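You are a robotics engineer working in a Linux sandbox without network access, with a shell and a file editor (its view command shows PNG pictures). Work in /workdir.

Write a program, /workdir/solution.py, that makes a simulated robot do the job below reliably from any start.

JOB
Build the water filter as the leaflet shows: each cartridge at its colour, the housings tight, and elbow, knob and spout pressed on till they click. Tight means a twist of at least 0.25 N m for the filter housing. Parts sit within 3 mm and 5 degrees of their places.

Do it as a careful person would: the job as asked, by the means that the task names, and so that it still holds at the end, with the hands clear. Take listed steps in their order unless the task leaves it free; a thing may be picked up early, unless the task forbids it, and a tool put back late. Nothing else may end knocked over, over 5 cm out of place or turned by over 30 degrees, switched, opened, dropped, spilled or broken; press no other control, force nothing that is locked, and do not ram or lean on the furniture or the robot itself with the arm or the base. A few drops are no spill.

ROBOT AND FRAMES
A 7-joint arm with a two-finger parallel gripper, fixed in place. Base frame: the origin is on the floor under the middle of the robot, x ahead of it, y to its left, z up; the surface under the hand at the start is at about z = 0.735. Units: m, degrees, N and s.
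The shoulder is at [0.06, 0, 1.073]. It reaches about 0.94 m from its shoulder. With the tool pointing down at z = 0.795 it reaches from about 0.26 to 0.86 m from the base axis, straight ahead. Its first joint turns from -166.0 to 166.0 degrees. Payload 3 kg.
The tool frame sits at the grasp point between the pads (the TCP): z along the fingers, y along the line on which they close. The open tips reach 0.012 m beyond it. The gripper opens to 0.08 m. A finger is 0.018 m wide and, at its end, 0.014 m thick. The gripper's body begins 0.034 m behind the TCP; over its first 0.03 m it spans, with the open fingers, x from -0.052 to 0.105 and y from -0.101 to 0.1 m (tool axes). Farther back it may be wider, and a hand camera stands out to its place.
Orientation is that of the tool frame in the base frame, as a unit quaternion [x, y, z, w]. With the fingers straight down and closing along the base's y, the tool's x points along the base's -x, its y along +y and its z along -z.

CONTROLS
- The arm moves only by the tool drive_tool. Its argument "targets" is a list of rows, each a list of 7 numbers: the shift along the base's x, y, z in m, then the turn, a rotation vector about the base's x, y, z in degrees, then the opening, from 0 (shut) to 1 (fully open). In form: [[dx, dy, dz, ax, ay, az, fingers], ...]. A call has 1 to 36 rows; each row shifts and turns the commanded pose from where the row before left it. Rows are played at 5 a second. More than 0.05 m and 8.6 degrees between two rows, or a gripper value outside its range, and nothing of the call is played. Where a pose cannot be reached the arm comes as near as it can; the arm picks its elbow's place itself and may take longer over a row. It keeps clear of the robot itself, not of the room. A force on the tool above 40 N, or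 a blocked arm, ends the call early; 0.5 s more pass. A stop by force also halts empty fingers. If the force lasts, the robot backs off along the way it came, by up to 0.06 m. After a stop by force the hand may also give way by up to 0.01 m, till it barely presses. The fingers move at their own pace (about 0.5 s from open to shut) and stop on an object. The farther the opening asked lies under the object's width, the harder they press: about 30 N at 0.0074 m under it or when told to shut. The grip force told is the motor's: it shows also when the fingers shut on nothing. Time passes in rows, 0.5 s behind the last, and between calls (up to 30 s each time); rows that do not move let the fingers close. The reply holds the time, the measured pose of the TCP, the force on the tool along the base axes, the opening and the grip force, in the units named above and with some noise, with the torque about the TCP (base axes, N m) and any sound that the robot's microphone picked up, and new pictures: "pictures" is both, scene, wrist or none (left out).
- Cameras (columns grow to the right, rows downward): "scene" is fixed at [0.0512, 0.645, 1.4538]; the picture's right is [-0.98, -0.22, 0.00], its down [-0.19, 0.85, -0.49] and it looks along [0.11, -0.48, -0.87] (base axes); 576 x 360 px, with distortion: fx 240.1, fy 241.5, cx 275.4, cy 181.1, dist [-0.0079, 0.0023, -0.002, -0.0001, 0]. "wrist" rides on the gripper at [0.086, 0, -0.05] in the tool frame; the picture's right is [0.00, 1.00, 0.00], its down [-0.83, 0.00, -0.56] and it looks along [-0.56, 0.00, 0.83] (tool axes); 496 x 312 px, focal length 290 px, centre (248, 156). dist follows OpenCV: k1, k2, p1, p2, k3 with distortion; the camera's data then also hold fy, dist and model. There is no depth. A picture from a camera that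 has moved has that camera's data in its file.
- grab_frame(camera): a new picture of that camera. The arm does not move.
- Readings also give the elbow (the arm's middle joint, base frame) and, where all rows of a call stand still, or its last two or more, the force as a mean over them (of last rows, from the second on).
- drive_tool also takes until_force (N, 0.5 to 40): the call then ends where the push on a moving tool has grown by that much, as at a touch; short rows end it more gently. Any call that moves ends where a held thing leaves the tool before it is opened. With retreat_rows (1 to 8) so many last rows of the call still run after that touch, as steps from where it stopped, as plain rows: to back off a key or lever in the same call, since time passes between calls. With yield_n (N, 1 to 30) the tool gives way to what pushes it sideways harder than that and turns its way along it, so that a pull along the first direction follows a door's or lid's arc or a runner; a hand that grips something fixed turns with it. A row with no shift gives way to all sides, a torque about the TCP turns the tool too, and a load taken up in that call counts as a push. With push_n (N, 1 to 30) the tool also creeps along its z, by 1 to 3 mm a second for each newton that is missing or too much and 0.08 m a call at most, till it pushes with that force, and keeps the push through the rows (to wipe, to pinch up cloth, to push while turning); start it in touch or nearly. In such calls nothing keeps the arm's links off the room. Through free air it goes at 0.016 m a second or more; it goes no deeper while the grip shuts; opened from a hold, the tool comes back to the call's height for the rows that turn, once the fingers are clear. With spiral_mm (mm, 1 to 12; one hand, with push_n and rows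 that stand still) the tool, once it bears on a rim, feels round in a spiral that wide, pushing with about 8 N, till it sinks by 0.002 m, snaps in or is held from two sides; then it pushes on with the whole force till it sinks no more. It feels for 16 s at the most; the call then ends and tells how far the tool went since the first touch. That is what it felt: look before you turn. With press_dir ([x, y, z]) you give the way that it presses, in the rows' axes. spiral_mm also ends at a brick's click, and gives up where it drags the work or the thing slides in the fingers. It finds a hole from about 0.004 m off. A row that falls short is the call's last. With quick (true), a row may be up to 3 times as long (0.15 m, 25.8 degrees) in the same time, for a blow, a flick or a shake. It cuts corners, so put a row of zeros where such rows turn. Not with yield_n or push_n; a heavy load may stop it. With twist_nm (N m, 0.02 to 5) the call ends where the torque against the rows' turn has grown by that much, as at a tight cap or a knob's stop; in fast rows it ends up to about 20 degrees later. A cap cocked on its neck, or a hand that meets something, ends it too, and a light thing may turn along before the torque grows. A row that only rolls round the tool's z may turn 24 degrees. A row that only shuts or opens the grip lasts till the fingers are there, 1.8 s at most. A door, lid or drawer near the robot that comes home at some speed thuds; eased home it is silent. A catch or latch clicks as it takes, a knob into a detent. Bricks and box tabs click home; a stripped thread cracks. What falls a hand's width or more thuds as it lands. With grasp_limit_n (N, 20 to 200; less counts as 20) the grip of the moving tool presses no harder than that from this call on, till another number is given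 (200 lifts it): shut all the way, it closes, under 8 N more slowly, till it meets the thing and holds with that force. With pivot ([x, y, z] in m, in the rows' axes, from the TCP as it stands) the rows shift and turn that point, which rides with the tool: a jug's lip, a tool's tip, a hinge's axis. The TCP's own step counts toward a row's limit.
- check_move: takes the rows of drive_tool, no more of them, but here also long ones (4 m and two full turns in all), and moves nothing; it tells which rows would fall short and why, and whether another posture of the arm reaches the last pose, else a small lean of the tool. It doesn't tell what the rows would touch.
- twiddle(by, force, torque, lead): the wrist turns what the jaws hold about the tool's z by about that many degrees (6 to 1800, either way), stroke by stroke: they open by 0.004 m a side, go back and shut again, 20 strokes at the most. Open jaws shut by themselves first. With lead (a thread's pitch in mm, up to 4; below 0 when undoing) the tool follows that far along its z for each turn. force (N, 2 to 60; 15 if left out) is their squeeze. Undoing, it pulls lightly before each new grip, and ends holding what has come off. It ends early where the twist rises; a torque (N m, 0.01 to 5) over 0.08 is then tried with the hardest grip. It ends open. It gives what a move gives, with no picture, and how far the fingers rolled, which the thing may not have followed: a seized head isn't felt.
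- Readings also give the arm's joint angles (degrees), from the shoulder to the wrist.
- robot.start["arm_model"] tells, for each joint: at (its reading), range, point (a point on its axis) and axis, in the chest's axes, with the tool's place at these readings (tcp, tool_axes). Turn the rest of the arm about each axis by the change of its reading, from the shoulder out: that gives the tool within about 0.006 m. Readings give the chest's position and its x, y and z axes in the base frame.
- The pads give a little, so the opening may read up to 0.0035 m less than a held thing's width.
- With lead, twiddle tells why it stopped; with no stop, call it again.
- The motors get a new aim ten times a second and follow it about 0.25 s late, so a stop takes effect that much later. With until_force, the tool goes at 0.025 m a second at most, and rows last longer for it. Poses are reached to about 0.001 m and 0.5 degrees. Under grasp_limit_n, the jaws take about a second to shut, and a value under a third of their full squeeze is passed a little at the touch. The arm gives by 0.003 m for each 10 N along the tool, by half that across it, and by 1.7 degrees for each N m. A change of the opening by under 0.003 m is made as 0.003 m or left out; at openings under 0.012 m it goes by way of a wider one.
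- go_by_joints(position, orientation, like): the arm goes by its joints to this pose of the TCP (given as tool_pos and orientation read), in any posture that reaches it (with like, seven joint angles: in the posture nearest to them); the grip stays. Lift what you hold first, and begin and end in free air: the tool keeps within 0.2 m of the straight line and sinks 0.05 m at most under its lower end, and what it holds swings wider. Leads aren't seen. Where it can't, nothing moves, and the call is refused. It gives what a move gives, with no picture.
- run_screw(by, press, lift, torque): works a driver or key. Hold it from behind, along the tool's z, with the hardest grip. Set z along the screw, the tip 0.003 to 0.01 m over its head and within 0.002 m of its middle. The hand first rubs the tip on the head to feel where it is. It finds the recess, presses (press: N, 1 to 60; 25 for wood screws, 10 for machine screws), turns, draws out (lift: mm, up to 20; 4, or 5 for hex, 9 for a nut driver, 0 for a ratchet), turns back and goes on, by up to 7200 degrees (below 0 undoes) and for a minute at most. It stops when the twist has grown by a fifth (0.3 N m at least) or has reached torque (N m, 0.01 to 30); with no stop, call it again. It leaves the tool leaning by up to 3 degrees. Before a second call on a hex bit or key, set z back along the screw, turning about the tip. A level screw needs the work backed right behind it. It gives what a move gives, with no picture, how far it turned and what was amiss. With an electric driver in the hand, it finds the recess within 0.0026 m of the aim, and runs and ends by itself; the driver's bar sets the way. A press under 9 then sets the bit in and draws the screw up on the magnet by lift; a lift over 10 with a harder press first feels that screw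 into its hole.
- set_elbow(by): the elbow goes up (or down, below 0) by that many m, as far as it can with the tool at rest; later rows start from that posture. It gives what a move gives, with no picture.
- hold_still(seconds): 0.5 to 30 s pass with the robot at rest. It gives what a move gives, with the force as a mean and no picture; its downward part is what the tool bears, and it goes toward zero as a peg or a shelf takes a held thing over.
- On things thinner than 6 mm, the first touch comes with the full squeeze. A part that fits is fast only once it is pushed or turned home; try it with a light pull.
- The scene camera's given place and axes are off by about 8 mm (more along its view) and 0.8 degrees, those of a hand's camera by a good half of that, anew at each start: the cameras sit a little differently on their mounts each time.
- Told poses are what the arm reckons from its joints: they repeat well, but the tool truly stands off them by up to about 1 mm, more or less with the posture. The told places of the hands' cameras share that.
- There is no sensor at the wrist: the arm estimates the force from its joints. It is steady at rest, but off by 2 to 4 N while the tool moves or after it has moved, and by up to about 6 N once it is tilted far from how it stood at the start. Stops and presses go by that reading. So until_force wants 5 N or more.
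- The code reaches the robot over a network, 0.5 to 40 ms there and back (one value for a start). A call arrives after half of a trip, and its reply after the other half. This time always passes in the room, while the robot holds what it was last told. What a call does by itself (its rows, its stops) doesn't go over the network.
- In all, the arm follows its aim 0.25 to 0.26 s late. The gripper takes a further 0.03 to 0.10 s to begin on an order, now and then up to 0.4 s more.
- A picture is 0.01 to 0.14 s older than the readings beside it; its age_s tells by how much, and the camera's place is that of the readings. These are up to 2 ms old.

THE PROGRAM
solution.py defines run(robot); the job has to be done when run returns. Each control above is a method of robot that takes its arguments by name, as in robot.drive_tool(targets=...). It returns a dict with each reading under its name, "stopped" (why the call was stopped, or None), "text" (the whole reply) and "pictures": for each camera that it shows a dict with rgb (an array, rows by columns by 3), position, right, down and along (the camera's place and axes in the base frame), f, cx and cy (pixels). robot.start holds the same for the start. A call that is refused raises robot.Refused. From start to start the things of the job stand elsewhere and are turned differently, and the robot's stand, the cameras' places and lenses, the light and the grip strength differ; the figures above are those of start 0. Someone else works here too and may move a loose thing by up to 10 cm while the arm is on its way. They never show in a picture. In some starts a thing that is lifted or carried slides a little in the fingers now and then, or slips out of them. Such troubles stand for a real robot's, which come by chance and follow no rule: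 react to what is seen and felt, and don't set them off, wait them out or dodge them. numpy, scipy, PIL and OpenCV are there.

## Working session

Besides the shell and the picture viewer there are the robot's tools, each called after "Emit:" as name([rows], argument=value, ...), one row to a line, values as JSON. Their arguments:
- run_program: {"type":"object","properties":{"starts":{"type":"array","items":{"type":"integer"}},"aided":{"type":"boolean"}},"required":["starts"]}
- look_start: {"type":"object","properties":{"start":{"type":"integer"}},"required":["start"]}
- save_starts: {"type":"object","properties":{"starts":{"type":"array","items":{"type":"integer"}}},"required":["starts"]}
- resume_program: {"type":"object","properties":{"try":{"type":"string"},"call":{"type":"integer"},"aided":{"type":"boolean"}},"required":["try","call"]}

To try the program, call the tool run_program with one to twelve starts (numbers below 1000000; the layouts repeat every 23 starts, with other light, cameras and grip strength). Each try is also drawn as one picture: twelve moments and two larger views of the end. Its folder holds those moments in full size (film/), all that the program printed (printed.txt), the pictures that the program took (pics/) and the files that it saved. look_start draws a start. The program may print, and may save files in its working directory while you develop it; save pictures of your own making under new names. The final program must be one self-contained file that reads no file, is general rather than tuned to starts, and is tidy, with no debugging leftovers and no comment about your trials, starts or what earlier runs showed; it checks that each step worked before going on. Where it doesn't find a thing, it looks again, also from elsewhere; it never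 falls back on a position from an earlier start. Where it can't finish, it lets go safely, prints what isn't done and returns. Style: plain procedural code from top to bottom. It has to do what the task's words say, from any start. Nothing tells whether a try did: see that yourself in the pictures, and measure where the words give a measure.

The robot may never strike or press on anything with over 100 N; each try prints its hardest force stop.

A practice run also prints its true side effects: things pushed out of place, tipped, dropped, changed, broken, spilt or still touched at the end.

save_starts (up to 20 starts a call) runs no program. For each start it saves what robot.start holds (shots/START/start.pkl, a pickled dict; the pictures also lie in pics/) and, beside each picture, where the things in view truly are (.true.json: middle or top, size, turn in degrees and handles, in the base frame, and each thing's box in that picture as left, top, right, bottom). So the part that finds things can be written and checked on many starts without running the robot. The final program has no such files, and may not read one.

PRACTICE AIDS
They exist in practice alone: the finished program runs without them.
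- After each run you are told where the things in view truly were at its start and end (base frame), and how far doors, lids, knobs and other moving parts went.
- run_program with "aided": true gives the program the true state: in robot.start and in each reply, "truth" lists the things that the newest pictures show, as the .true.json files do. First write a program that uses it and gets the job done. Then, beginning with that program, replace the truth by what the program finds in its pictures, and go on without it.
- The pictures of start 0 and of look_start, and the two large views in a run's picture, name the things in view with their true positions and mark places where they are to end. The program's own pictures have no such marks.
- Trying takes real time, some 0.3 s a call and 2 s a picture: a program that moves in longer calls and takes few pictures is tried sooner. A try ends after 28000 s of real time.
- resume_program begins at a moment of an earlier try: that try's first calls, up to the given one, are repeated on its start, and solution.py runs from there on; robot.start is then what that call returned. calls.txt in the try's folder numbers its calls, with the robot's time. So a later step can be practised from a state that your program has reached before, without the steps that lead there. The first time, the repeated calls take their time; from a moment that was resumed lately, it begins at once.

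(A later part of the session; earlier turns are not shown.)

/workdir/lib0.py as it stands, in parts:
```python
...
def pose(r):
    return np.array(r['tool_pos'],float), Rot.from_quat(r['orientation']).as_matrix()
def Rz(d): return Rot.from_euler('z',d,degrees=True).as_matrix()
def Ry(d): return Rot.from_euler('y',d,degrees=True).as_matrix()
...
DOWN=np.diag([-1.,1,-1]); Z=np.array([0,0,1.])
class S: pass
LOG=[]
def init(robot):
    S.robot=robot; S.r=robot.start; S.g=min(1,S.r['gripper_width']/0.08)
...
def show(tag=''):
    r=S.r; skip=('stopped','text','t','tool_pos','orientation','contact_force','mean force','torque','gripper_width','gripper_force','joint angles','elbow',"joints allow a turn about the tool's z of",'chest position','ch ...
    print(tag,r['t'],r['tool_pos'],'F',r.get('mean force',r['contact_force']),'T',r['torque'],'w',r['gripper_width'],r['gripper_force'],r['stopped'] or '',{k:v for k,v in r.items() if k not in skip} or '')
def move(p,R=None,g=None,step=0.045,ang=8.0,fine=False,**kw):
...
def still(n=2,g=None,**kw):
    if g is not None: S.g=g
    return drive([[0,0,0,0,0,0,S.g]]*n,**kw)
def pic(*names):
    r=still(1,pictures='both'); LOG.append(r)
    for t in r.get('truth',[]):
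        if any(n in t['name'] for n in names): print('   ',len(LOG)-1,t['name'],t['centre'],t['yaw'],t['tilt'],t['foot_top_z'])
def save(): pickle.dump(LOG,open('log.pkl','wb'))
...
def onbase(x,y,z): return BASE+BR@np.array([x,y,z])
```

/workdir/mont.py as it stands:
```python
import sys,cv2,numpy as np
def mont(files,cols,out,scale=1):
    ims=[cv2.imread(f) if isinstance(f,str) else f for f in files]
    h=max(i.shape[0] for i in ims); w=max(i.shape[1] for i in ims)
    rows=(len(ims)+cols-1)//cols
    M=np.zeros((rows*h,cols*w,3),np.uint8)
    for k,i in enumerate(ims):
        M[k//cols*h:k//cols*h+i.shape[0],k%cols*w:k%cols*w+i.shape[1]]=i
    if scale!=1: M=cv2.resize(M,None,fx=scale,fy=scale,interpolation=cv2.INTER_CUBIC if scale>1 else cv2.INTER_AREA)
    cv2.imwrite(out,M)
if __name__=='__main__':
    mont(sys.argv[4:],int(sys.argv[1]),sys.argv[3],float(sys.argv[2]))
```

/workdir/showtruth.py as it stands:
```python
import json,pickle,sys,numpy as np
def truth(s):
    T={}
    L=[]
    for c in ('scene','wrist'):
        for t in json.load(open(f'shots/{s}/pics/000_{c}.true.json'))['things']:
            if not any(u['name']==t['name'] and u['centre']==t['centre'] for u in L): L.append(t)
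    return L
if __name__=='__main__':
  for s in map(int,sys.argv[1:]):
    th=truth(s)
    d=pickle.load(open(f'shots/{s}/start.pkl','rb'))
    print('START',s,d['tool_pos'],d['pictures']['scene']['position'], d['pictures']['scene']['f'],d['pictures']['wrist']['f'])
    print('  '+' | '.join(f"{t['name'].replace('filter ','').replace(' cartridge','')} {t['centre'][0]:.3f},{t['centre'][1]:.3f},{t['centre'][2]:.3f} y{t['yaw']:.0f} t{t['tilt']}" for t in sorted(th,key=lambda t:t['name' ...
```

View /workdir/v/a.png

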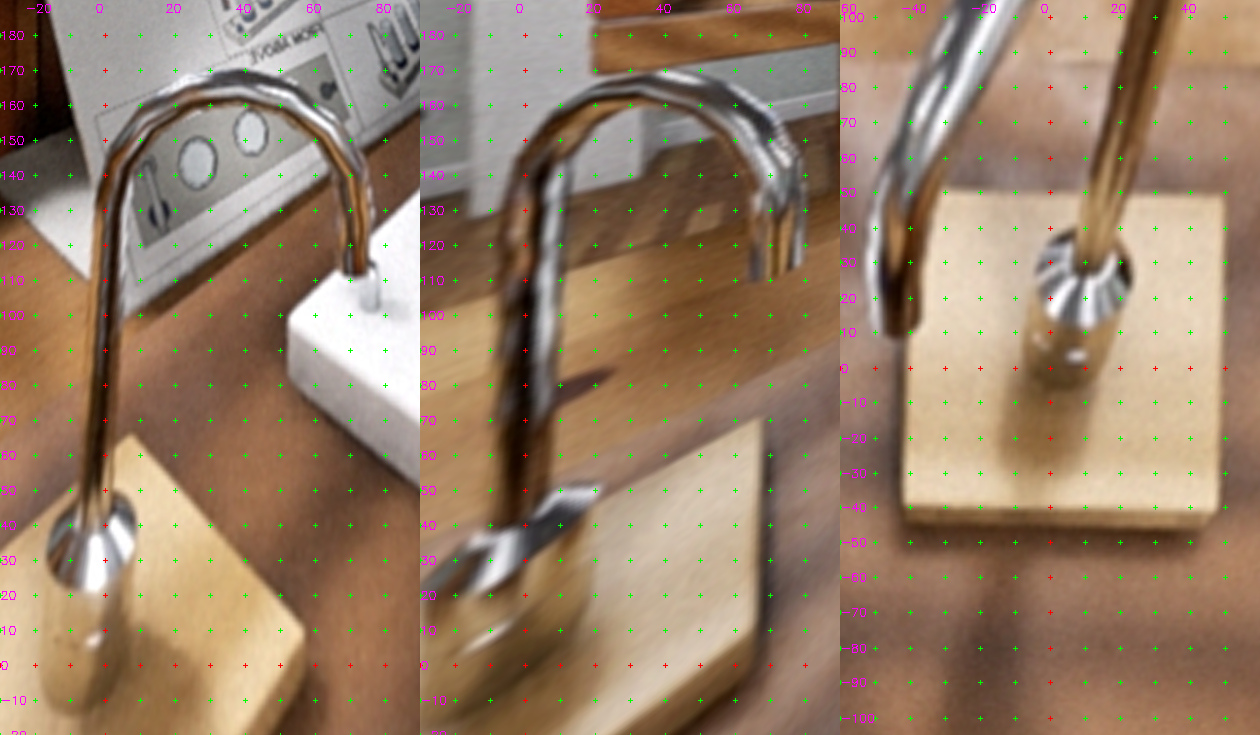

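```bash
cd /workdir; grep -v "^    " runs/006_start3/printed.txt | cut -c1-150 | head -24; cat > seelog.py <<'E'
import sys,pickle,cv2
from mont import mont
L=pickle.load(open(f'runs/{sys.argv[1]}/log.pkl','rb'))
ims=[]
for a in sys.argv[4:]:
    c='scene' if a[0]=='s' else 'wrist'; i=int(a.lstrip('s'))
    im=L[i]['pictures'][c]['rgb'][:,:,::-1].copy()
    if c=='wrist': im=cv2.rotate(im,cv2.ROTATE_180)
    cv2.putText(im,a,(2,im.shape[0]-4),0,0.5,(0,255,0)); ims.append(im)
mont(ims,int(sys.argv[2]),'v/a.png',float(sys.argv[3]))
E
python3 seelog.py 006_start3 3 1 0 6 12
```

```text
at seal 6.4 [0.5682, 0.0438, 0.7691] F [-1.6, -0.4, 0.5] T [0.07, -0.14, -0.18] w 0.0701 0.1  
0.0600 7.5 [0.5682, 0.0438, 0.7691] F [-1.44, -0.55, 0.53] T [0.08, -0.14, -0.19] w 0.0601 0.0  
0.0560 8.6 [0.5682, 0.0438, 0.7692] F [-1.44, -0.56, 0.54] T [0.09, -0.13, -0.17] w 0.0561 0.1  
0.0520 10.3 [0.5682, 0.0438, 0.7693] F [-1.46, -0.56, 0.6] T [0.07, -0.14, -0.17] w 0.0524 2.3  
lifted 12.6 [0.5677, 0.0444, 0.8499] F [-0.3, 0.4, -1.1] T [0.03, -0.13, -0.09] w 0.0518 0.1  
over 19.8 [0.7025, -0.0269, 0.8132] F [0.1, 0.3, -0.6] T [-0.09, -0.09, -0.12] w 0.0518 0.0  
down 22.5 [0.7018, -0.0271, 0.7936] F [-0.6, 0.3, 0.8] T [-0.01, -0.1, 0.04] w 0.0518 0.1  
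at seal 32.5 [0.5668, -0.0441, 0.7695] F [-1.1, 0.0, 0.3] T [-0.01, -0.3, 0.02] w 0.0698 0.1  
0.0600 33.8 [0.5668, -0.0441, 0.7696] F [-1.02, -0.02, 0.28] T [0.01, -0.31, 0.02] w 0.0598 0.1  
0.0565 35.0 [0.5668, -0.0441, 0.7696] F [-1.05, -0.01, 0.27] T [0.0, -0.28, 0.03] w 0.0567 0.1  
0.0530 36.1 [0.5668, -0.0441, 0.7696] F [-1.04, 0.0, 0.35] T [-0.04, -0.28, 0.02] w 0.0533 0.6  
0.0495 38.1 [0.5669, -0.0441, 0.7698] F [-1.04, 0.0, 0.38] T [-0.02, -0.31, 0.0] w 0.0496 1.4  
0.0460 40.0 [0.5669, -0.0441, 0.77] F [-1.07, 0.01, 0.5] T [0.0, -0.3, 0.02] w 0.0443 0.2  
lifted 42.8 [0.5661, -0.0446, 0.8498] F [-1.4, -0.1, 0.6] T [0.04, -0.15, -0.12] w 0.0446 0.0  
over 50.0 [0.6995, -0.117, 0.8133] F [0.5, -0.3, 1.0] T [0.02, 0.0, -0.06] w 0.0446 0.0  
down 52.7 [0.6998, -0.117, 0.7936] F [-1.5, 0.5, 0.4] T [0.01, -0.22, -0.01] w 0.0446 0.0  
at seal 63.1 [0.5642, -0.1325, 0.7686] F [-0.7, 0.7, -0.4] T [-0.13, -0.15, -0.25] w 0.0698 0.0  
limit 65.6 [0.5641, -0.1326, 0.7691] F [-1.05, 0.94, 0.44] T [-0.19, -0.23, -0.22] w 0.0295 15.7  
 66.9 [0.5641, -0.1326, 0.7691] F [-0.94, 0.95, 0.41] T [-0.16, -0.24, -0.24] w 0.0295 16.2  
lifted 69.2 [0.5649, -0.1326, 0.8494] F [-0.6, 0.8, -0.4] T [-0.11, -0.13, -0.12] w 0.0295 16.2  
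over 77.0 [0.7014, -0.2078, 0.8356] F [-1.5, -0.9, 1.1] T [0.02, -0.22, -0.13] w 0.0298 17.1 stopped in row 1: the force on the tool passed its limit 
down 78.9 [0.7018, -0.208, 0.8356] F [-2.5, 0.6, 2.0] T [0.0, -0.08, -0.03] w 0.0298 16.0 stopped in row 3: the force on the tool changed by as much a
```

View /workdir/v/a.png

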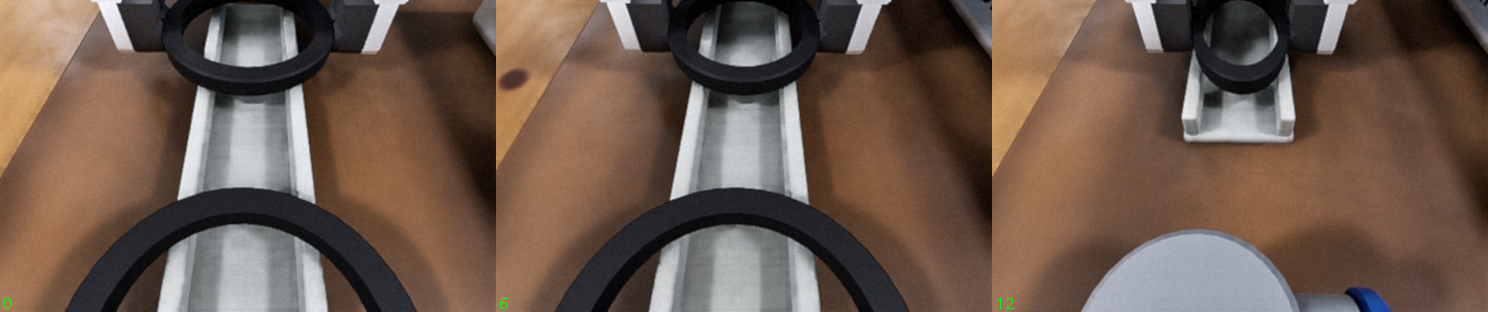

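```bash
cd /workdir; grep "^    " runs/006_start3/printed.txt | cut -c1-150 | head -14; python3 seelog.py 006_start3 3 1 1 7 4
```

```text
    1 housing seal [0.567, 0.043, 0.762] -90.0 0 [0.759, 0.765]
    1 housing seal [0.567, -0.044, 0.762] -91.0 0 [0.759, 0.765]
    1 housing seal [0.566, -0.132, 0.762] -91.0 0 [0.759, 0.765]
    1 seal rest [0.567, -0.044, 0.753] -91.0 0 [0.747, 0.759]
    2 housing seal [0.567, 0.043, 0.762] -90.0 0 [0.759, 0.765]
    2 housing seal [0.567, -0.044, 0.762] -91.0 0 [0.759, 0.765]
    2 housing seal [0.566, -0.132, 0.762] -91.0 0 [0.759, 0.765]
    2 seal rest [0.567, -0.044, 0.753] -91.0 0 [0.747, 0.759]
    4 housing seal [0.567, 0.043, 0.762] -90.0 0 [0.759, 0.765]
    4 housing seal [0.567, -0.044, 0.762] -91.0 0 [0.759, 0.765]
    4 housing seal [0.566, -0.132, 0.762] -91.0 0 [0.759, 0.765]
    4 seal rest [0.567, -0.044, 0.753] -91.0 0 [0.747, 0.759]
    5 housing seal [0.567, 0.043, 0.762] -90.0 0 [0.759, 0.765]
    5 housing seal [0.567, -0.044, 0.762] -91.0 0 [0.759, 0.765]
```

View /workdir/v/a.png

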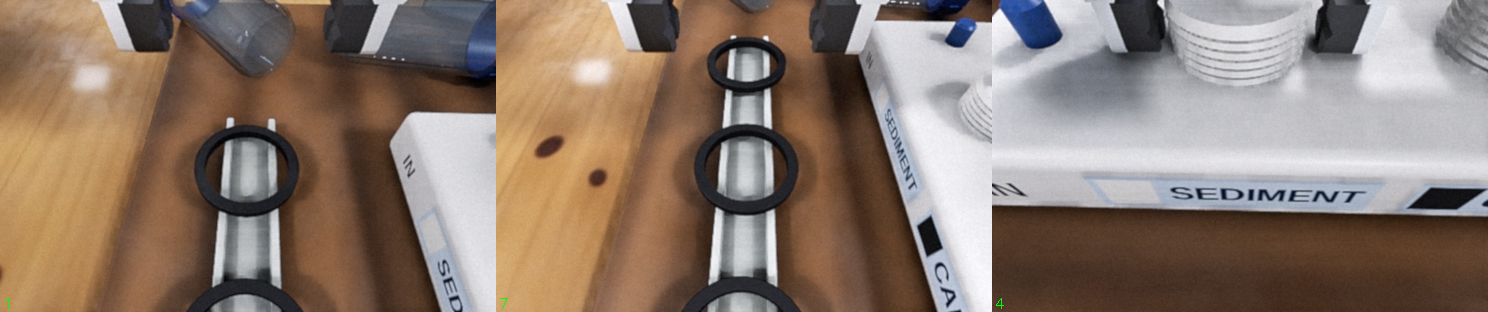

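```bash
cd /workdir; cat lib0.py > solution.py; cat >> solution.py <<'E'
def held(y):
    r=still(1,pictures='wrist'); LOG.append(r)
    for t in r['truth']:
        if 'housing seal' in t['name'] and abs(t['centre'][1]-y)<0.04: print('   ',len(LOG)-1,t['centre'],t['tilt']); return t['centre'][2]>0.775
def run(robot):
    init(robot)
    R=Rz(90)@DOWN
    move([0.55,-0.05,0.95],R)
    x,y=0.5665,-0.0444
    for z,w in [(0.763,0.052),(0.763,0.048),(0.763,0.043),(0.763,0.037),(0.769,0.048),(0.769,0.037)]:
        print('---',z,w)
        move([x,y,0.80],R,0.07/0.08,fine=True)
        move([x,y,z],R,step=0.01)
        still(1,w/0.08); show('shut'); still(3); show('wait')
        move([x,y,z+0.03],R,step=0.01); show('lifted'); held(y)
        still(10); show('later')
        move([x,y,z+0.0005],R,step=0.01); still(1,0.07/0.08)
    save()
E
```

```text
(no output)
```

Emit:
run_program(starts=[3], aided=true)

```text
start 3: the program ran to its end; ended at 77 s after 61 calls; force stops 0; side effects: none; picture: runs/007_start3/film.png
truly, at the start (base frame, m): filter base middle [0.701, -0.117, 0.783], turned -91.0 degrees; housing seal middle [0.57, 0.044, 0.762], turned -91.0 degrees; sediment cartridge middle [0.634, -0.526, 0.784], turned 36.0 degrees; housing seal middle [0.568, -0.044, 0.762], turned -91.0 degrees; carbon cartridge middle [0.544, -0.366, 0.796], turned 71.0 degrees; housing seal middle [0.566, -0.132, 0.762], turned -91.0 degrees; mineral cartridge middle [0.535, -0.417, 0.796], turned 94.0 degrees; filter housing middle [0.782, 0.199, 0.774], turned 145.0 degrees; filter housing middle [0.698, 0.153, 0.774], turned 169.0 degrees; filter housing middle [0.548, 0.18, 0.774], turned -53.0 degrees; spout middle [0.698, -0.384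, 0.845], turned -131.0 degrees; tap knob middle [0.587, -0.269, 0.756], turned 5.0 degrees; inlet elbow middle [0.564, -0.219, 0.763], turned 179.0 degrees; seal rest middle [0.568, -0.044, 0.753], turned -91.0 degrees; walnut pastry board middle [0.661, -0.116, 0.741], turned -91.0 degrees
truly, at the end (base frame, m): filter base middle [0.701, -0.117, 0.783], turned -91.0 degrees; sediment cartridge middle [0.634, -0.526, 0.784], turned 36.0 degrees; housing seal middle [0.567, -0.044, 0.762], turned -90.0 degrees; carbon cartridge middle [0.544, -0.366, 0.796], turned 71.0 degrees; housing seal middle [0.568, -0.131, 0.762], turned -91.0 degrees; mineral cartridge middle [0.535, -0.417, 0.796], turned 94.0 degrees; filter housing middle [0.548, 0.18, 0.774], turned -53.0 degrees; spout middle [0.695, -0.381, 0.844], turned -132.0 degrees; tap knob middle [0.587, -0.269, 0.756], turned 5.0 degrees; inlet elbow middle [0.564, -0.219, 0.763], turned 179.0 degrees; seal rest middle [0.57, -0.044, 0.753], turned -91.0 degrees; walnut pastry board middle [0.661, -0.116, 0.741], turned -91.0 degrees; leaflet middle [0.94, -0.11, 0.868], turned -90.0 degrees; spout stand middle [0.725, -0.407, 0.762], turned -91.0 degrees
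 -0.19] w 0.0499 0.2  
wait 8.2 [0.5665, -0.0445, 0.7636] F [-1.92, -0.03, 0.32] T [0.03, -0.23, -0.16] w 0.0518 0.7  
lifted 9.4 [0.5661, -0.0437, 0.7925] F [-1.4, -0.5, -0.4] T [0.11, -0.18, -0.05] w 0.0521 2.2  
    0 [0.566, -0.043, 0.785] 0
later 12.7 [0.5662, -0.044, 0.7923] F [-1.64, -0.54, -0.49] T [0.12, -0.22, -0.06] w 0.0515 0.0  
--- 0.763 0.048
shut 19.4 [0.5671, -0.0454, 0.7638] F [-0.68, -0.51, 0.19] T [0.03, -0.11, -0.06] w 0.048 1.1  
wait 20.6 [0.5671, -0.0453, 0.7639] F [-0.65, -0.5, 0.31] T [0.01, -0.09, -0.07] w 0.0477 0.3  
lifted 21.7 [0.5663, -0.0447, 0.7923] F [-1.0, 0.3, 0.3] T [-0.05, -0.03, -0.05] w 0.0477 0.5  
    1 [0.566, -0.042, 0.78] 0
later 25.0 [0.5664, -0.0445, 0.7922] F [-0.83, 0.37, 0.54] T [-0.07, -0.02, -0.03] w 0.0474 0.0  
--- 0.763 0.043
shut 32.2 [0.5666, -0.044, 0.7635] F [-1.19, 0.64, -0.07] T [0.01, -0.08, 0.09] w 0.0428 0.7  
wait 33.3 [0.5666, -0.044, 0.7635] F [-1.17, 0.56, -0.02] T [-0.01, -0.08, 0.08] w 0.0431 0.6  
lifted 34.4 [0.5663, -0.0444, 0.7927] F [-1.0, 0.8, -0.1] T [0.01, -0.16, -0.16] w 0.0428 1.5  
    2 [0.566, -0.043, 0.782] 1
later 37.7 [0.5663, -0.0445, 0.7924] F [-1.1, 0.95, -0.11] T [-0.03, -0.19, -0.15] w 0.0425 0.0  
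--- 0.763 0.037
shut 44.5 [0.5663, -0.0438, 0.7634] F [-1.13, -0.23, -0.1] T [0.12, -0.16, -0.08] w 0.0372 1.8  
wait 45.6 [0.5663, -0.0439, 0.7634] F [-0.94, -0.25, 0.38] T [0.12, -0.12, -0.08] w 0.0372 1.5  
lifted 46.7 [0.5661, -0.0447, 0.7933] F [-1.0, 0.1, 0.3] T [0.02, -0.16, -0.03] w 0.0372 1.6  
    3 [0.566, -0.043, 0.792] 0
later 50.0 [0.5666, -0.0444, 0.7933] F [0.23, 0.25, 0.31] T [0.03, 0.0, 0.03] w 0.0372 1.5  
--- 0.769 0.048
shut 56.5 [0.5666, -0.0447, 0.7689] F [-1.21, 0.62, -0.29] T [0.04, -0.19, -0.01] w 0.0471 0.3  
wait 57.6 [0.5666, -0.0446, 0.7689] F [-1.15, 0.62, -0.08] T [0.01, -0.19, -0.01] w 0.0474 1.8  
lifted 58.9 [0.5669, -0.0448, 0.7989] F [-0.9, -0.3, 0.4] T [0.0, -0.07, -0.13] w 0.0468 0.0  
    4 [0.566, -0.043, 0.762] 0
later 62.2 [0.567, -0.0447, 0.7991] F [-0.78, -0.21, 0.65] T [0.0, -0.09, -0.12] w 0.0468 0.1  
--- 0.769 0.037
shut 69.2 [0.5673, -0.0438, 0.77] F [-0.48, -0.56, 1.04] T [0.11, -0.07, -0.06] w 0.0375 2.9  
wait 70.3 [0.5672, -0.0438, 0.7699] F [-0.46, -0.69, 1.29] T [0.11, -0.09, -0.05] w 0.0375 1.2  
lifted 71.4 [0.5663, -0.0449, 0.7985] F [-2.1, 0.9, 0.1] T [-0.04, -0.15, -0.05] w 0.0372 2.2  
    5 [0.566, -0.044, 0.762] 0
later 74.7 [0.5663, -0.045, 0.7989] F [-2.38, 1.3, 0.11] T [-0.07, -0.19, -0.08] w 0.0366 0.1
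```

```bash
cd /workdir; cat lib0.py > solution.py; cat >> solution.py <<'E'
def near(name,p,tag=''):
    r=still(1,pictures='wrist'); LOG.append(r)
    for t in r['truth']:
        if name in t['name'] and np.hypot(*(np.array(t['centre'])-p)[:2])<0.045: print('   ',tag,len(LOG)-1,t['centre'],t['tilt'],'rel tcp',np.array(t['centre'])-r['tool_pos'])
def run(robot):
    init(robot)
    R=Rz(90)@DOWN
    move([0.55,-0.05,0.95],R)
    for k,(y,x,w) in enumerate([(0.0436,0.5684,0.036),(-0.0444,0.5665,0.030),(-0.1324,0.5646,0.024)]):
        print('---')
        move([x,y,0.80],R,0.07/0.08,fine=True)
        move([x,y,0.7625],R,step=0.01)
        still(1,0.036/0.08); still(2); show('shut')
        move([x,y,0.79],R,step=0.01); still(1,w/0.08); show('lifted'); near('housing seal',S.r['tool_pos'])
        move([x,y,0.86],R)
        b=onbase(0.09*(k-1),0,0)
        R2=Rz(45)@DOWN
        move(b+Z*0.105,R2,fine=True); show('over'); near('housing seal',b)
        move(b+Z*0.066,R2,step=0.01,fine=True); show('low'); near('housing seal',b)
        still(1,0.050/0.08); near('housing seal',b,'50')
        still(1,0.058/0.08); near('housing seal',b,'58')
        move(b+Z*0.12,R2); near('housing seal',b,'end')
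        move([x,y,0.87],R)
    R=DOWN
    for k,(c,off) in enumerate([([0.5432,-0.367,0.845],0.0),([0.5345,-0.418,0.845],0.002)]):
        c=np.array(c); R=Rz(90)@DOWN
        move([0.6,-0.2,1.0],R,0.06/0.08)
        move(c+Z*0.04,R,fine=True); move(c-Z*0.018,R,step=0.015); still(1,0); still(2); show('cart')
        move(c+Z*0.14,R); near('cartridge',c)
        b=onbase(0.09*k,off,0)
        move(b+Z*0.23,Rz(20)@DOWN); move(b+Z*0.160,fine=True); near('cartridge',b)
        move(b+Z*0.128,step=0.005,until_force=6); show('in'); near('cartridge',b)
        still(1,0.05/0.08); move(b+Z*0.25); near('cartridge',b)
    save()
E
```

```text
(no output)
```

Emit:
run_program(starts=[3], aided=true)

```text
start 3: the program ran to its end; ended at 112 s after 101 calls; force stops 0; side effects: none; picture: runs/008_start3/film.png
truly, at the start (base frame, m): filter base middle [0.701, -0.117, 0.783], turned -91.0 degrees; housing seal middle [0.57, 0.044, 0.762], turned -91.0 degrees; sediment cartridge middle [0.634, -0.526, 0.784], turned 36.0 degrees; housing seal middle [0.568, -0.044, 0.762], turned -91.0 degrees; carbon cartridge middle [0.544, -0.366, 0.796], turned 71.0 degrees; housing seal middle [0.566, -0.132, 0.762], turned -91.0 degrees; mineral cartridge middle [0.535, -0.417, 0.796], turned 94.0 degrees; filter housing middle [0.782, 0.199, 0.774], turned 145.0 degrees; filter housing middle [0.698, 0.153, 0.774], turned 169.0 degrees; filter housing middle [0.548, 0.18, 0.774], turned -53.0 degrees; spout middle [0.698, -0.384, 0.845], turned -131.0 degrees; tap knob middle [0.587, -0.269, 0.756], turned 5.0 degrees; inlet elbow middle [0.564, -0.219, 0.763], turned 179.0 degrees; seal rest middle [0.568, -0.044, 0.753], turned -91.0 degrees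; walnut pastry board middle [0.661, -0.116, 0.741], turned -91.0 degrees
truly, at the end (base frame, m): filter base middle [0.701, -0.117, 0.783], turned -91.0 degrees; housing seal middle [0.703, -0.026, 0.784], turned -135.0 degrees; sediment cartridge middle [0.634, -0.526, 0.784], turned 36.0 degrees; housing seal middle [0.701, -0.116, 0.794], turned -135.0 degrees; carbon cartridge middle [0.701, -0.117, 0.848], turned 1.0 degrees; housing seal middle [0.699, -0.206, 0.794], turned -136.0 degrees; mineral cartridge middle [0.7, -0.207, 0.848], turned 23.0 degrees; filter housing middle [0.782, 0.199, 0.774], turned 144.0 degrees; filter housing middle [0.698, 0.153, 0.774], turned 169.0 degrees; filter housing middle [0.548, 0.18, 0.774], turned -53.0 degrees; spout middle [0.697, -0.383, 0.845], turned -131.0 degrees; tap knob middle [0.587, -0.269, 0.756], turned 5.0 degrees; inlet elbow middle [0.564, -0.219, 0.763], turned 179.0 degrees; walnut pastry board middle [0.661, -0.116, 0.741], turned -91.0 degrees; leaflet middle [0.94, -0.11, 0.868], turned -90.0 degrees; spout stand middle [0.725, -0.407, 0.762], turned -91.0 degrees
, -0.116, 0.809] 0 rel tcp [ 0.0016  0.0014 -0.0038]
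    58 10 [0.701, -0.116, 0.794] 16 rel tcp [ 0.0016  0.0014 -0.0188]
    end 11 [0.701, -0.116, 0.794] 16 rel tcp [ 0.0011  0.0013 -0.0731]
---
shut 53.4 [0.564, -0.1326, 0.7629] F [-0.75, -0.42, 2.78] T [0.1, -0.24, -0.13] w 0.0353 2.4  
lifted 55.9 [0.5647, -0.1322, 0.79] F [-1.92, 0.38, -1.41] T [-0.04, -0.23, -0.11] w 0.0267 13.9  
     12 [0.564, -0.132, 0.781] 0 rel tcp [-0.0007  0.0002 -0.009 ]
over 60.2 [0.6976, -0.2073, 0.8519] F [0.0, -0.4, 0.6] T [0.16, -0.02, -0.11] w 0.0267 14.1  
     13 [0.698, -0.207, 0.842] 0 rel tcp [ 0.0005  0.0002 -0.0096]
low 63.5 [0.698, -0.2073, 0.8122] F [-0.9, -0.5, 0.5] T [0.16, -0.26, 0.0] w 0.0542 26.7  
     14 [0.699, -0.206, 0.803] 0 rel tcp [ 0.001   0.0012 -0.0093]
    50 15 [0.699, -0.206, 0.803] 0 rel tcp [ 0.001   0.0012 -0.0093]
    58 16 [0.699, -0.206, 0.794] 15 rel tcp [ 0.001   0.0013 -0.0183]
    end 17 [0.699, -0.206, 0.794] 15 rel tcp [ 0.002   0.0016 -0.0732]
cart 78.7 [0.5428, -0.3671, 0.8275] F [-2.17, 0.41, -0.5] T [-0.05, -0.31, 0.09] w 0.0335 27.0  
     18 [0.543, -0.366, 0.953] 0 rel tcp [-0.0006  0.001  -0.0321]
     19 [0.701, -0.117, 0.875] 0 rel tcp [ 0.001   0.0001 -0.0318]
in 87.7 [0.7, -0.1166, 0.8794] F [-0.5, 0.0, -0.2] T [-0.03, -0.15, -0.03] w 0.0335 27.0 stopped in row 7: the force on the tool changed by as much as was asked; the commanded pose now lies on the row's line, as far along as the tool got {'stopped in row 7': "the force on the tool changed by as much as was asked; the commanded pose now lies on the row's line, as far along as the tool got"}
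     20 [0.701, -0.116, 0.848] 0 rel tcp [ 0.001   0.0006 -0.0314]
     21 [0.701, -0.117, 0.848] 0 rel tcp [ 0.0019  0.     -0.1486]
cart 99.8 [0.5349, -0.4176, 0.8271] F [-0.9, 1.26, 0.88] T [-0.12, -0.16, -0.08] w 0.0332 26.9  
     22 [0.534, -0.417, 0.954] 1 rel tcp [-0.0001  0.0013 -0.0305]
     23 [0.7, -0.207, 0.876] 0 rel tcp [ 0.001   0.     -0.0311]
in 108.8 [0.6994, -0.2067, 0.8791] F [-1.4, 0.7, 0.5] T [-0.11, -0.14, 0.06] w 0.0332 27.2 stopped in row 7: the force on the tool changed by as much as was asked; the commanded pose now lies on the row's line, as far along as the tool got {'stopped in row 7': "the force on the tool changed by as much as was asked; the commanded pose now lies on the row's line, as far along as the tool got"}
     24 [0.7, -0.207, 0.848] 0 rel tcp [ 0.0006 -0.0003 -0.0311]
     25 [0.7, -0.207, 0.848] 0 rel tcp [ 0.0007  0.0001 -0.149 ]
```

```bash
cd /workdir; head -34 runs/008_start3/printed.txt | cut -c1-140;  python3 seelog.py 008_start3 4 0.9 0 2 3 5 6 8 9 11 12 14 19 21
```

```text
---
shut 8.4 [0.5685, 0.0439, 0.7629] F [-1.63, -0.29, 0.07] T [0.07, -0.18, -0.18] w 0.0347 2.7  
lifted 10.3 [0.5679, 0.0429, 0.7891] F [-0.69, 1.04, -0.22] T [-0.08, -0.11, -0.08] w 0.0347 3.0  
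     0 [0.568, 0.043, 0.788] 0 rel tcp [ 0.0001  0.0001 -0.0011]
over 14.5 [0.7018, -0.0265, 0.8527] F [-1.3, 1.3, -0.5] T [-0.09, -0.16, -0.17] w 0.0347 2.4  
     1 [0.702, -0.027, 0.852] 1 rel tcp [ 0.0004 -0.0004 -0.0005]
low 17.8 [0.7018, -0.0276, 0.8124] F [-0.6, -0.1, -1.1] T [0.07, -0.01, -0.12] w 0.0542 26.5  
     2 [0.703, -0.026, 0.813] 0 rel tcp [ 0.0011  0.0017 -0.0006]
    50 3 [0.703, -0.026, 0.813] 0 rel tcp [ 0.001   0.0017 -0.0006]
    58 4 [0.703, -0.026, 0.784] 0 rel tcp [ 0.001   0.0017 -0.0296]
    end 5 [0.703, -0.026, 0.784] 0 rel tcp [ 0.0014  0.0016 -0.0825]
---
shut 30.4 [0.5664, -0.045, 0.7627] F [-1.31, -0.3, 0.04] T [-0.04, -0.26, 0.06] w 0.0353 2.5  
lifted 32.5 [0.5667, -0.044, 0.7889] F [-2.47, 1.44, -0.88] T [-0.06, -0.28, -0.05] w 0.0282 8.3  
     6 [0.567, -0.043, 0.784] 1 rel tcp [ 0.0003  0.001  -0.005 ]
over 36.8 [0.6996, -0.1171, 0.8526] F [-1.3, 0.8, 0.4] T [-0.12, -0.26, -0.06] w 0.0282 8.8  
     7 [0.7, -0.117, 0.847] 1 rel tcp [ 0.0004  0.0001 -0.0056]
low 40.1 [0.6993, -0.1174, 0.8128] F [-0.7, 0.3, -0.4] T [-0.09, -0.15, -0.01] w 0.0542 27.5  
     8 [0.701, -0.116, 0.809] 0 rel tcp [ 0.0016  0.0014 -0.0038]
    50 9 [0.701, -0.116, 0.809] 0 rel tcp [ 0.0016  0.0014 -0.0038]
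    58 10 [0.701, -0.116, 0.794] 16 rel tcp [ 0.0016  0.0014 -0.0188]
    end 11 [0.701, -0.116, 0.794] 16 rel tcp [ 0.0011  0.0013 -0.0731]
---
shut 53.4 [0.564, -0.1326, 0.7629] F [-0.75, -0.42, 2.78] T [0.1, -0.24, -0.13] w 0.0353 2.4  
lifted 55.9 [0.5647, -0.1322, 0.79] F [-1.92, 0.38, -1.41] T [-0.04, -0.23, -0.11] w 0.0267 13.9  
     12 [0.564, -0.132, 0.781] 0 rel tcp [-0.0007  0.0002 -0.009 ]
over 60.2 [0.6976, -0.2073, 0.8519] F [0.0, -0.4, 0.6] T [0.16, -0.02, -0.11] w 0.0267 14.1  
     13 [0.698, -0.207, 0.842] 0 rel tcp [ 0.0005  0.0002 -0.0096]
low 63.5 [0.698, -0.2073, 0.8122] F [-0.9, -0.5, 0.5] T [0.16, -0.26, 0.0] w 0.0542 26.7  
     14 [0.699, -0.206, 0.803] 0 rel tcp [ 0.001   0.0012 -0.0093]
    50 15 [0.699, -0.206, 0.803] 0 rel tcp [ 0.001   0.0012 -0.0093]
    58 16 [0.699, -0.206, 0.794] 15 rel tcp [ 0.001   0.0013 -0.0183]
    end 17 [0.699, -0.206, 0.794] 15 rel tcp [ 0.002   0.0016 -0.0732]
cart 78.7 [0.5428, -0.3671, 0.8275] F [-2.17, 0.41, -0.5] T [-0.05, -0.31, 0.09] w 0.0335 27.0  
```

View /workdir/v/a.png

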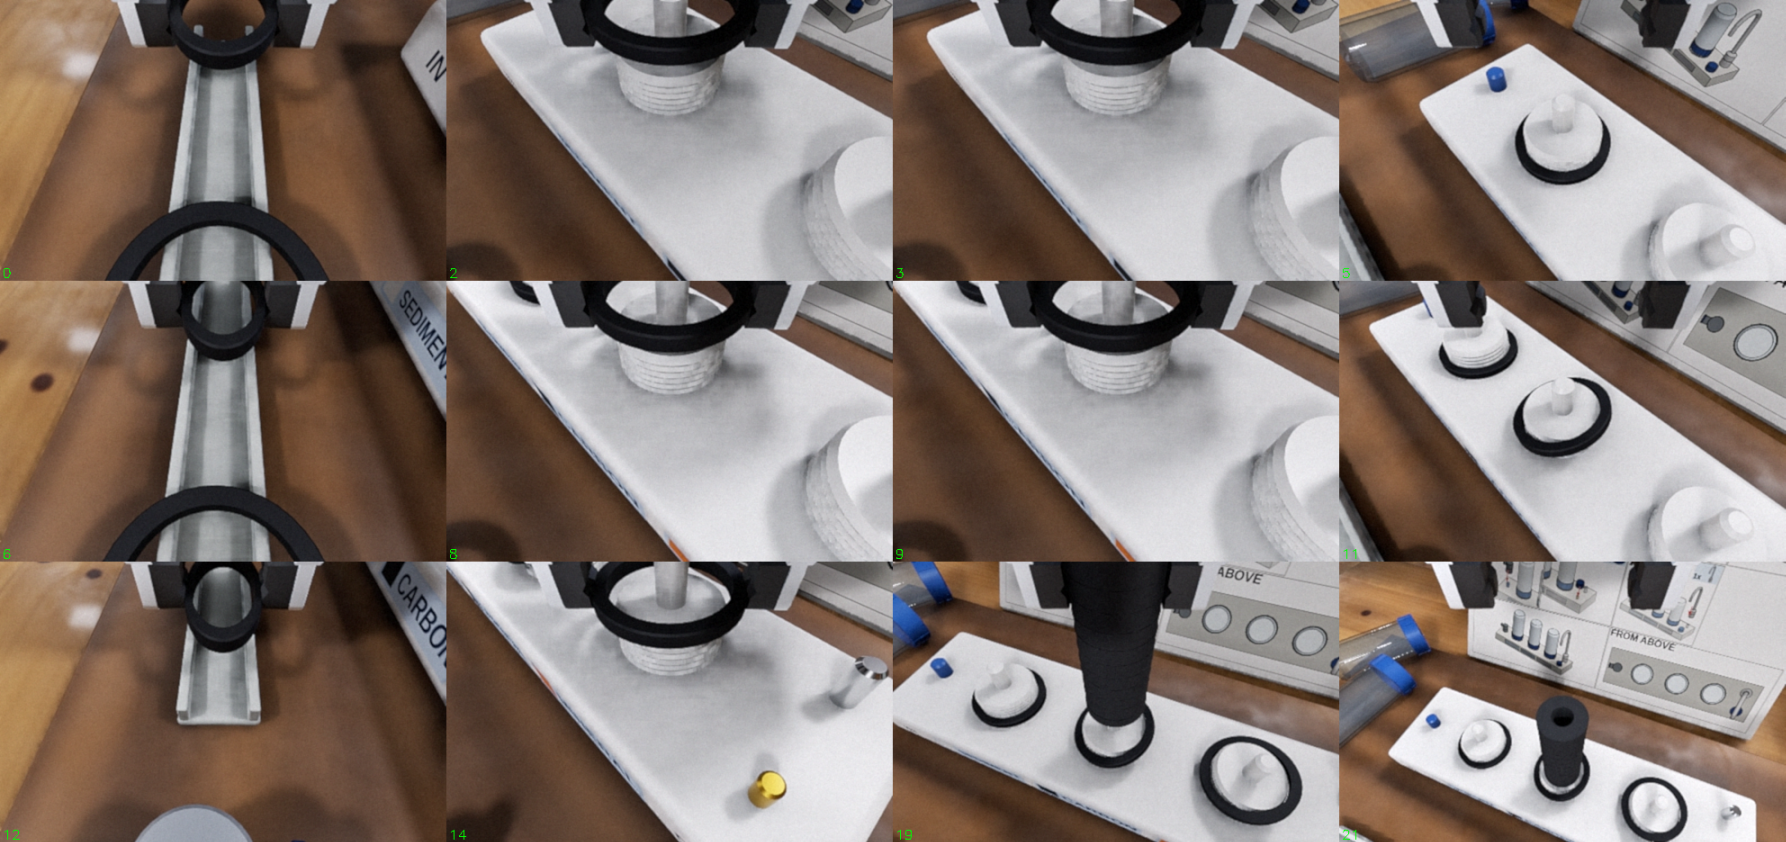

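```bash
cd /workdir
python3 - <<'E'
import pickle,cv2,numpy as np
from mont import mont
from showtruth import truth
ims=[]
for s in (3,6,12,18):
    p=pickle.load(open(f'shots/{s}/start.pkl','rb'))['pictures']['scene']
    b=[t for t in truth(s) if t['name']=='spout'][0]; a=np.radians(b['yaw']+40)
    R=np.array([[np.cos(a),-np.sin(a)],[np.sin(a),np.cos(a)]]); o=np.array(b['centre'][:2])-R@[0.267,0.04]
    U,V=np.meshgrid(np.arange(-.8,.8,.002),np.arange(.5,-.7,-.002)); X=np.dstack([np.dstack([U,V])@R.T+o,0*U+0.735])
    c=(X-p['position'])@np.array([p['right'],p['down'],p['along']]).T
    im=cv2.remap(p['rgb'][:,:,::-1].copy(),(c[...,0]/c[...,2]*p['f']+p['cx']).astype('f4'),(c[...,1]/c[...,2]*p['fy']+p['cy']).astype('f4'),1)
    for k in range(0,800,50):
        for l in range(0,600,50): cv2.drawMarker(im,(k,l),(0,255,0) if (k,l)!=(400,250) else (0,0,255),0,7)
    q=(np.array([.06,0])-o)@R; print(s,o,q); ims.append(im)
mont(ims,2,'v/a.png',0.9)
E
```

```text
3 [ 0.66266588 -0.11634257] [-0.10580688 -0.60460455]
6 [0.62391822 0.46851324] [-0.06746151 -0.73003928]
12 [0.58891822 0.43251324] [-0.06816861 -0.6798347 ]
18 [0.58891822 0.43251324] [-0.06816861 -0.6798347 ]
```

View /workdir/v/a.png

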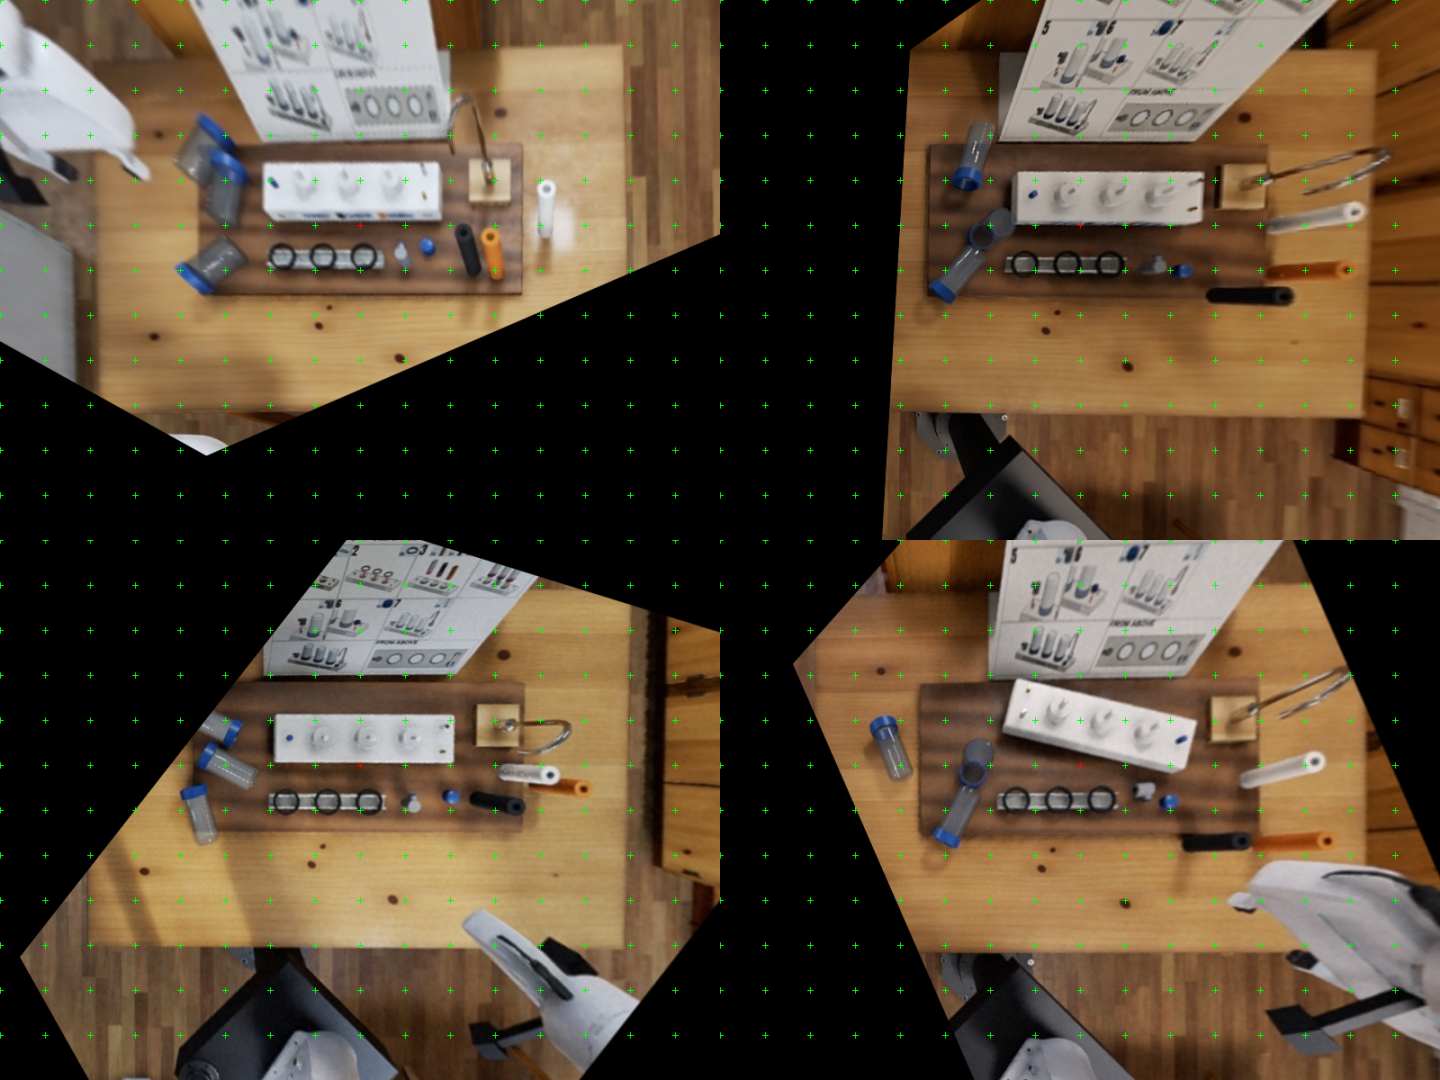

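```bash
cd /workdir; cat lib0.py > solution.py; cat >> solution.py <<'E'
def run(robot):
    init(robot)
    move([0.55,0.3,1.0],DOWN,0)
    for roll,P,tilts in [(0,(0.70,0.37),(0,20,30,40,50,60,75)),(90,(0.70,0.37),(20,30,45,60,75)),(180,(0.70,0.37),(30,40,50,60,70,80,90))]:
        move([0.6,P[1],0.95],Rz(roll*0.999)@DOWN)
        for th in tilts:
            R=Ry(-th)@Rz(roll)@DOWN
            box=np.array([[x,y,z] for x in(-.055,.115) for y in (-.103,.103) for z in (-.034,-.07)]+[[0,0,.012],[0.07,0,-.2],[-.07,0,-.2],[0,.07,-.2]])
            z0=0.735-(box@R.T)[:,2].min()+0.012
            move([*P,S.r['tool_pos'][2]+0.03]); move([*P,z0+0.02],R); move([*P,z0],R,fine=True)
            move([*P,0.735],R,step=0.005,until_force=5)
            p,Rm=pose(S.r)
            print(roll,th,'h',round(p[2]-0.735,4),'down in tool',-Rm[2],S.r['joint angles'],S.r['contact_force'],S.r['torque'],(S.r['stopped'] or '')[:50])
            if th in (60,): pic()
        move([*P,0.95])
    save()
E
```

```text
(no output)
```

Emit:
run_program(starts=[3])

```text
start 3: the program ran to its end; ended at 119 s after 105 calls; force stops 0; side effects: none; picture: runs/009_start3/film.png
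truly, at the start (base frame, m): filter base middle [0.701, -0.117, 0.783], turned -91.0 degrees; housing seal middle [0.57, 0.044, 0.762], turned -91.0 degrees; sediment cartridge middle [0.634, -0.526, 0.784], turned 36.0 degrees; housing seal middle [0.568, -0.044, 0.762], turned -91.0 degrees; carbon cartridge middle [0.544, -0.366, 0.796], turned 71.0 degrees; housing seal middle [0.566, -0.132, 0.762], turned -91.0 degrees; mineral cartridge middle [0.535, -0.417, 0.796], turned 94.0 degrees; filter housing middle [0.782, 0.199, 0.774], turned 145.0 degrees; filter housing middle [0.698, 0.153, 0.774], turned 169.0 degrees; filter housing middle [0.548, 0.18, 0.774], turned -53.0 degrees; spout middle [0.698, -0.384, 0.845], turned -131.0 degrees; tap knob middle [0.587, -0.269, 0.756], turned 5.0 degrees; inlet elbow middle [0.564, -0.219, 0.763], turned 179.0 degrees; seal rest middle [0.568, -0.044, 0.753], turned -91.0 degrees; walnut pastry board middle [0.661, -0.116, 0.741], turned -91.0 degrees
truly, at the end (base frame, m): filter base middle [0.701, -0.117, 0.783], turned -91.0 degrees; housing seal middle [0.57, 0.044, 0.762], turned -91.0 degrees; sediment cartridge middle [0.634, -0.526, 0.784], turned 36.0 degrees; housing seal middle [0.568, -0.044, 0.762], turned -91.0 degrees; carbon cartridge middle [0.544, -0.366, 0.796], turned 71.0 degrees; housing seal middle [0.566, -0.132, 0.762], turned -91.0 degrees; mineral cartridge middle [0.535, -0.417, 0.796], turned 94.0 degrees; filter housing middle [0.782, 0.199, 0.774], turned 145.0 degrees; filter housing middle [0.698, 0.153, 0.774], turned 169.0 degrees; filter housing middle [0.548, 0.18, 0.774], turned -53.0 degrees; spout middle [0.698, -0.384, 0.845], turned -131.0 degrees; tap knob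 middle [0.587, -0.269, 0.756], turned 5.0 degrees; inlet elbow middle [0.564, -0.219, 0.763], turned 179.0 degrees
opped in row 9: the force on the tool changed by
0 75 h 0.0865 down in tool [0.9635 0.0048 0.2677] [91.5, 98.6, -69.9, 104.7, 16.2, -16.4, 82.8] [-1.2, -4.1, -0.1] [-0.11, 0.12, 0.47] stopped in row 8: the force on the tool changed by
90 20 h 0.0163 down in tool [-0.0007  0.3386  0.9409] [16.1, 57.0, 16.4, 86.2, -50.6, 28.1, -23.4] [-2.8, -0.6, -0.5] [0.07, -0.32, 0.07] stopped in row 3: the force on the tool changed by
90 30 h 0.0175 down in tool [-0.001   0.4985  0.8669] [24.3, 55.0, 5.0, 88.8, -63.2, 18.9, -6.0] [-0.9, -1.5, 1.1] [0.09, 0.01, 0.11] stopped in row 5: the force on the tool changed by
90 45 h 0.041 down in tool [-0.0065  0.7045  0.7097] [38.6, 52.5, -12.0, 89.9, -90.3, 14.3, 29.8] [-0.6, -1.0, -0.6] [0.06, -0.04, 0.04] stopped in row 6: the force on the tool changed by
90 60 h 0.0653 down in tool [-0.0002  0.8623  0.5063] [45.8, 50.1, -16.3, 93.0, -116.4, 24.7, 59.0] [-1.3, -2.1, 2.0] [-0.04, 0.29, 0.37] stopped in row 6: the force on the tool changed by
90 75 h 0.0858 down in tool [-0.0005  0.9657  0.2598] [50.6, 49.3, -17.1, 97.8, -126.4, 42.0, 71.3] [-2.3, -3.7, 1.5] [-0.08, 0.28, 0.49] stopped in row 6: the force on the tool changed by
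180 30 h 0.0154 down in tool [-0.5057 -0.0049  0.8627] [11.8, 57.9, 21.1, 87.4, -80.1, 27.6, -90.2] [-1.9, -2.6, 1.6] [0.11, -0.06, 0.05] stopped in row 4: the force on the tool changed by
180 40 h 0.0152 down in tool [-0.6412 -0.      0.7674] [17.9, 56.2, 13.9, 88.0, -96.7, 25.4, -70.0] [-1.3, -2.9, 1.1] [0.24, -0.05, 0.22] stopped in row 4: the force on the tool changed by
180 50 h 0.0148 down in tool [-0.7678 -0.0054  0.6407] [22.8, 55.4, 9.9, 89.1, -113.9, 30.0, -50.4] [-0.8, -2.2, -0.2] [0.09, -0.08, 0.13] stopped in row 6: the force on the tool changed by
180 60 h 0.0221 down in tool [-0.8638  0.0005  0.5038] [26.1, 54.2, 8.0, 91.7, -126.4, 37.5, -36.8] [-2.7, -2.9, 1.3] [0.07, 0.03, 0.24] stopped in row 6: the force on the tool changed by
180 70 h 0.0333 down in tool [-0.9385 -0.0021  0.3454] [29.8, 53.5, 6.3, 95.0, -132.6, 48.5, -28.4] [-0.2, -2.0, -0.2] [-0.11, -0.09, 0.21] stopped in row 5: the force on the tool changed by
180 80 h 0.0431 down in tool [-0.9844  0.0028  0.176 ] [33.2, 54.4, 4.2, 96.7, -137.3, 59.2, -22.1] [-0.8, -3.3, 0.1] [-0.06, 0.08, 0.36] stopped in row 6: the force on the tool changed by
180 90 h 0.0518 down in tool [-1.      0.      0.0028] [36.7, 56.4, 1.8, 97.4, -139.7, 70.1, -17.8] [-1.0, -4.0, 0.0] [-0.19, 0.02, 0.62] stopped in row 8: the force on the tool changed by
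```

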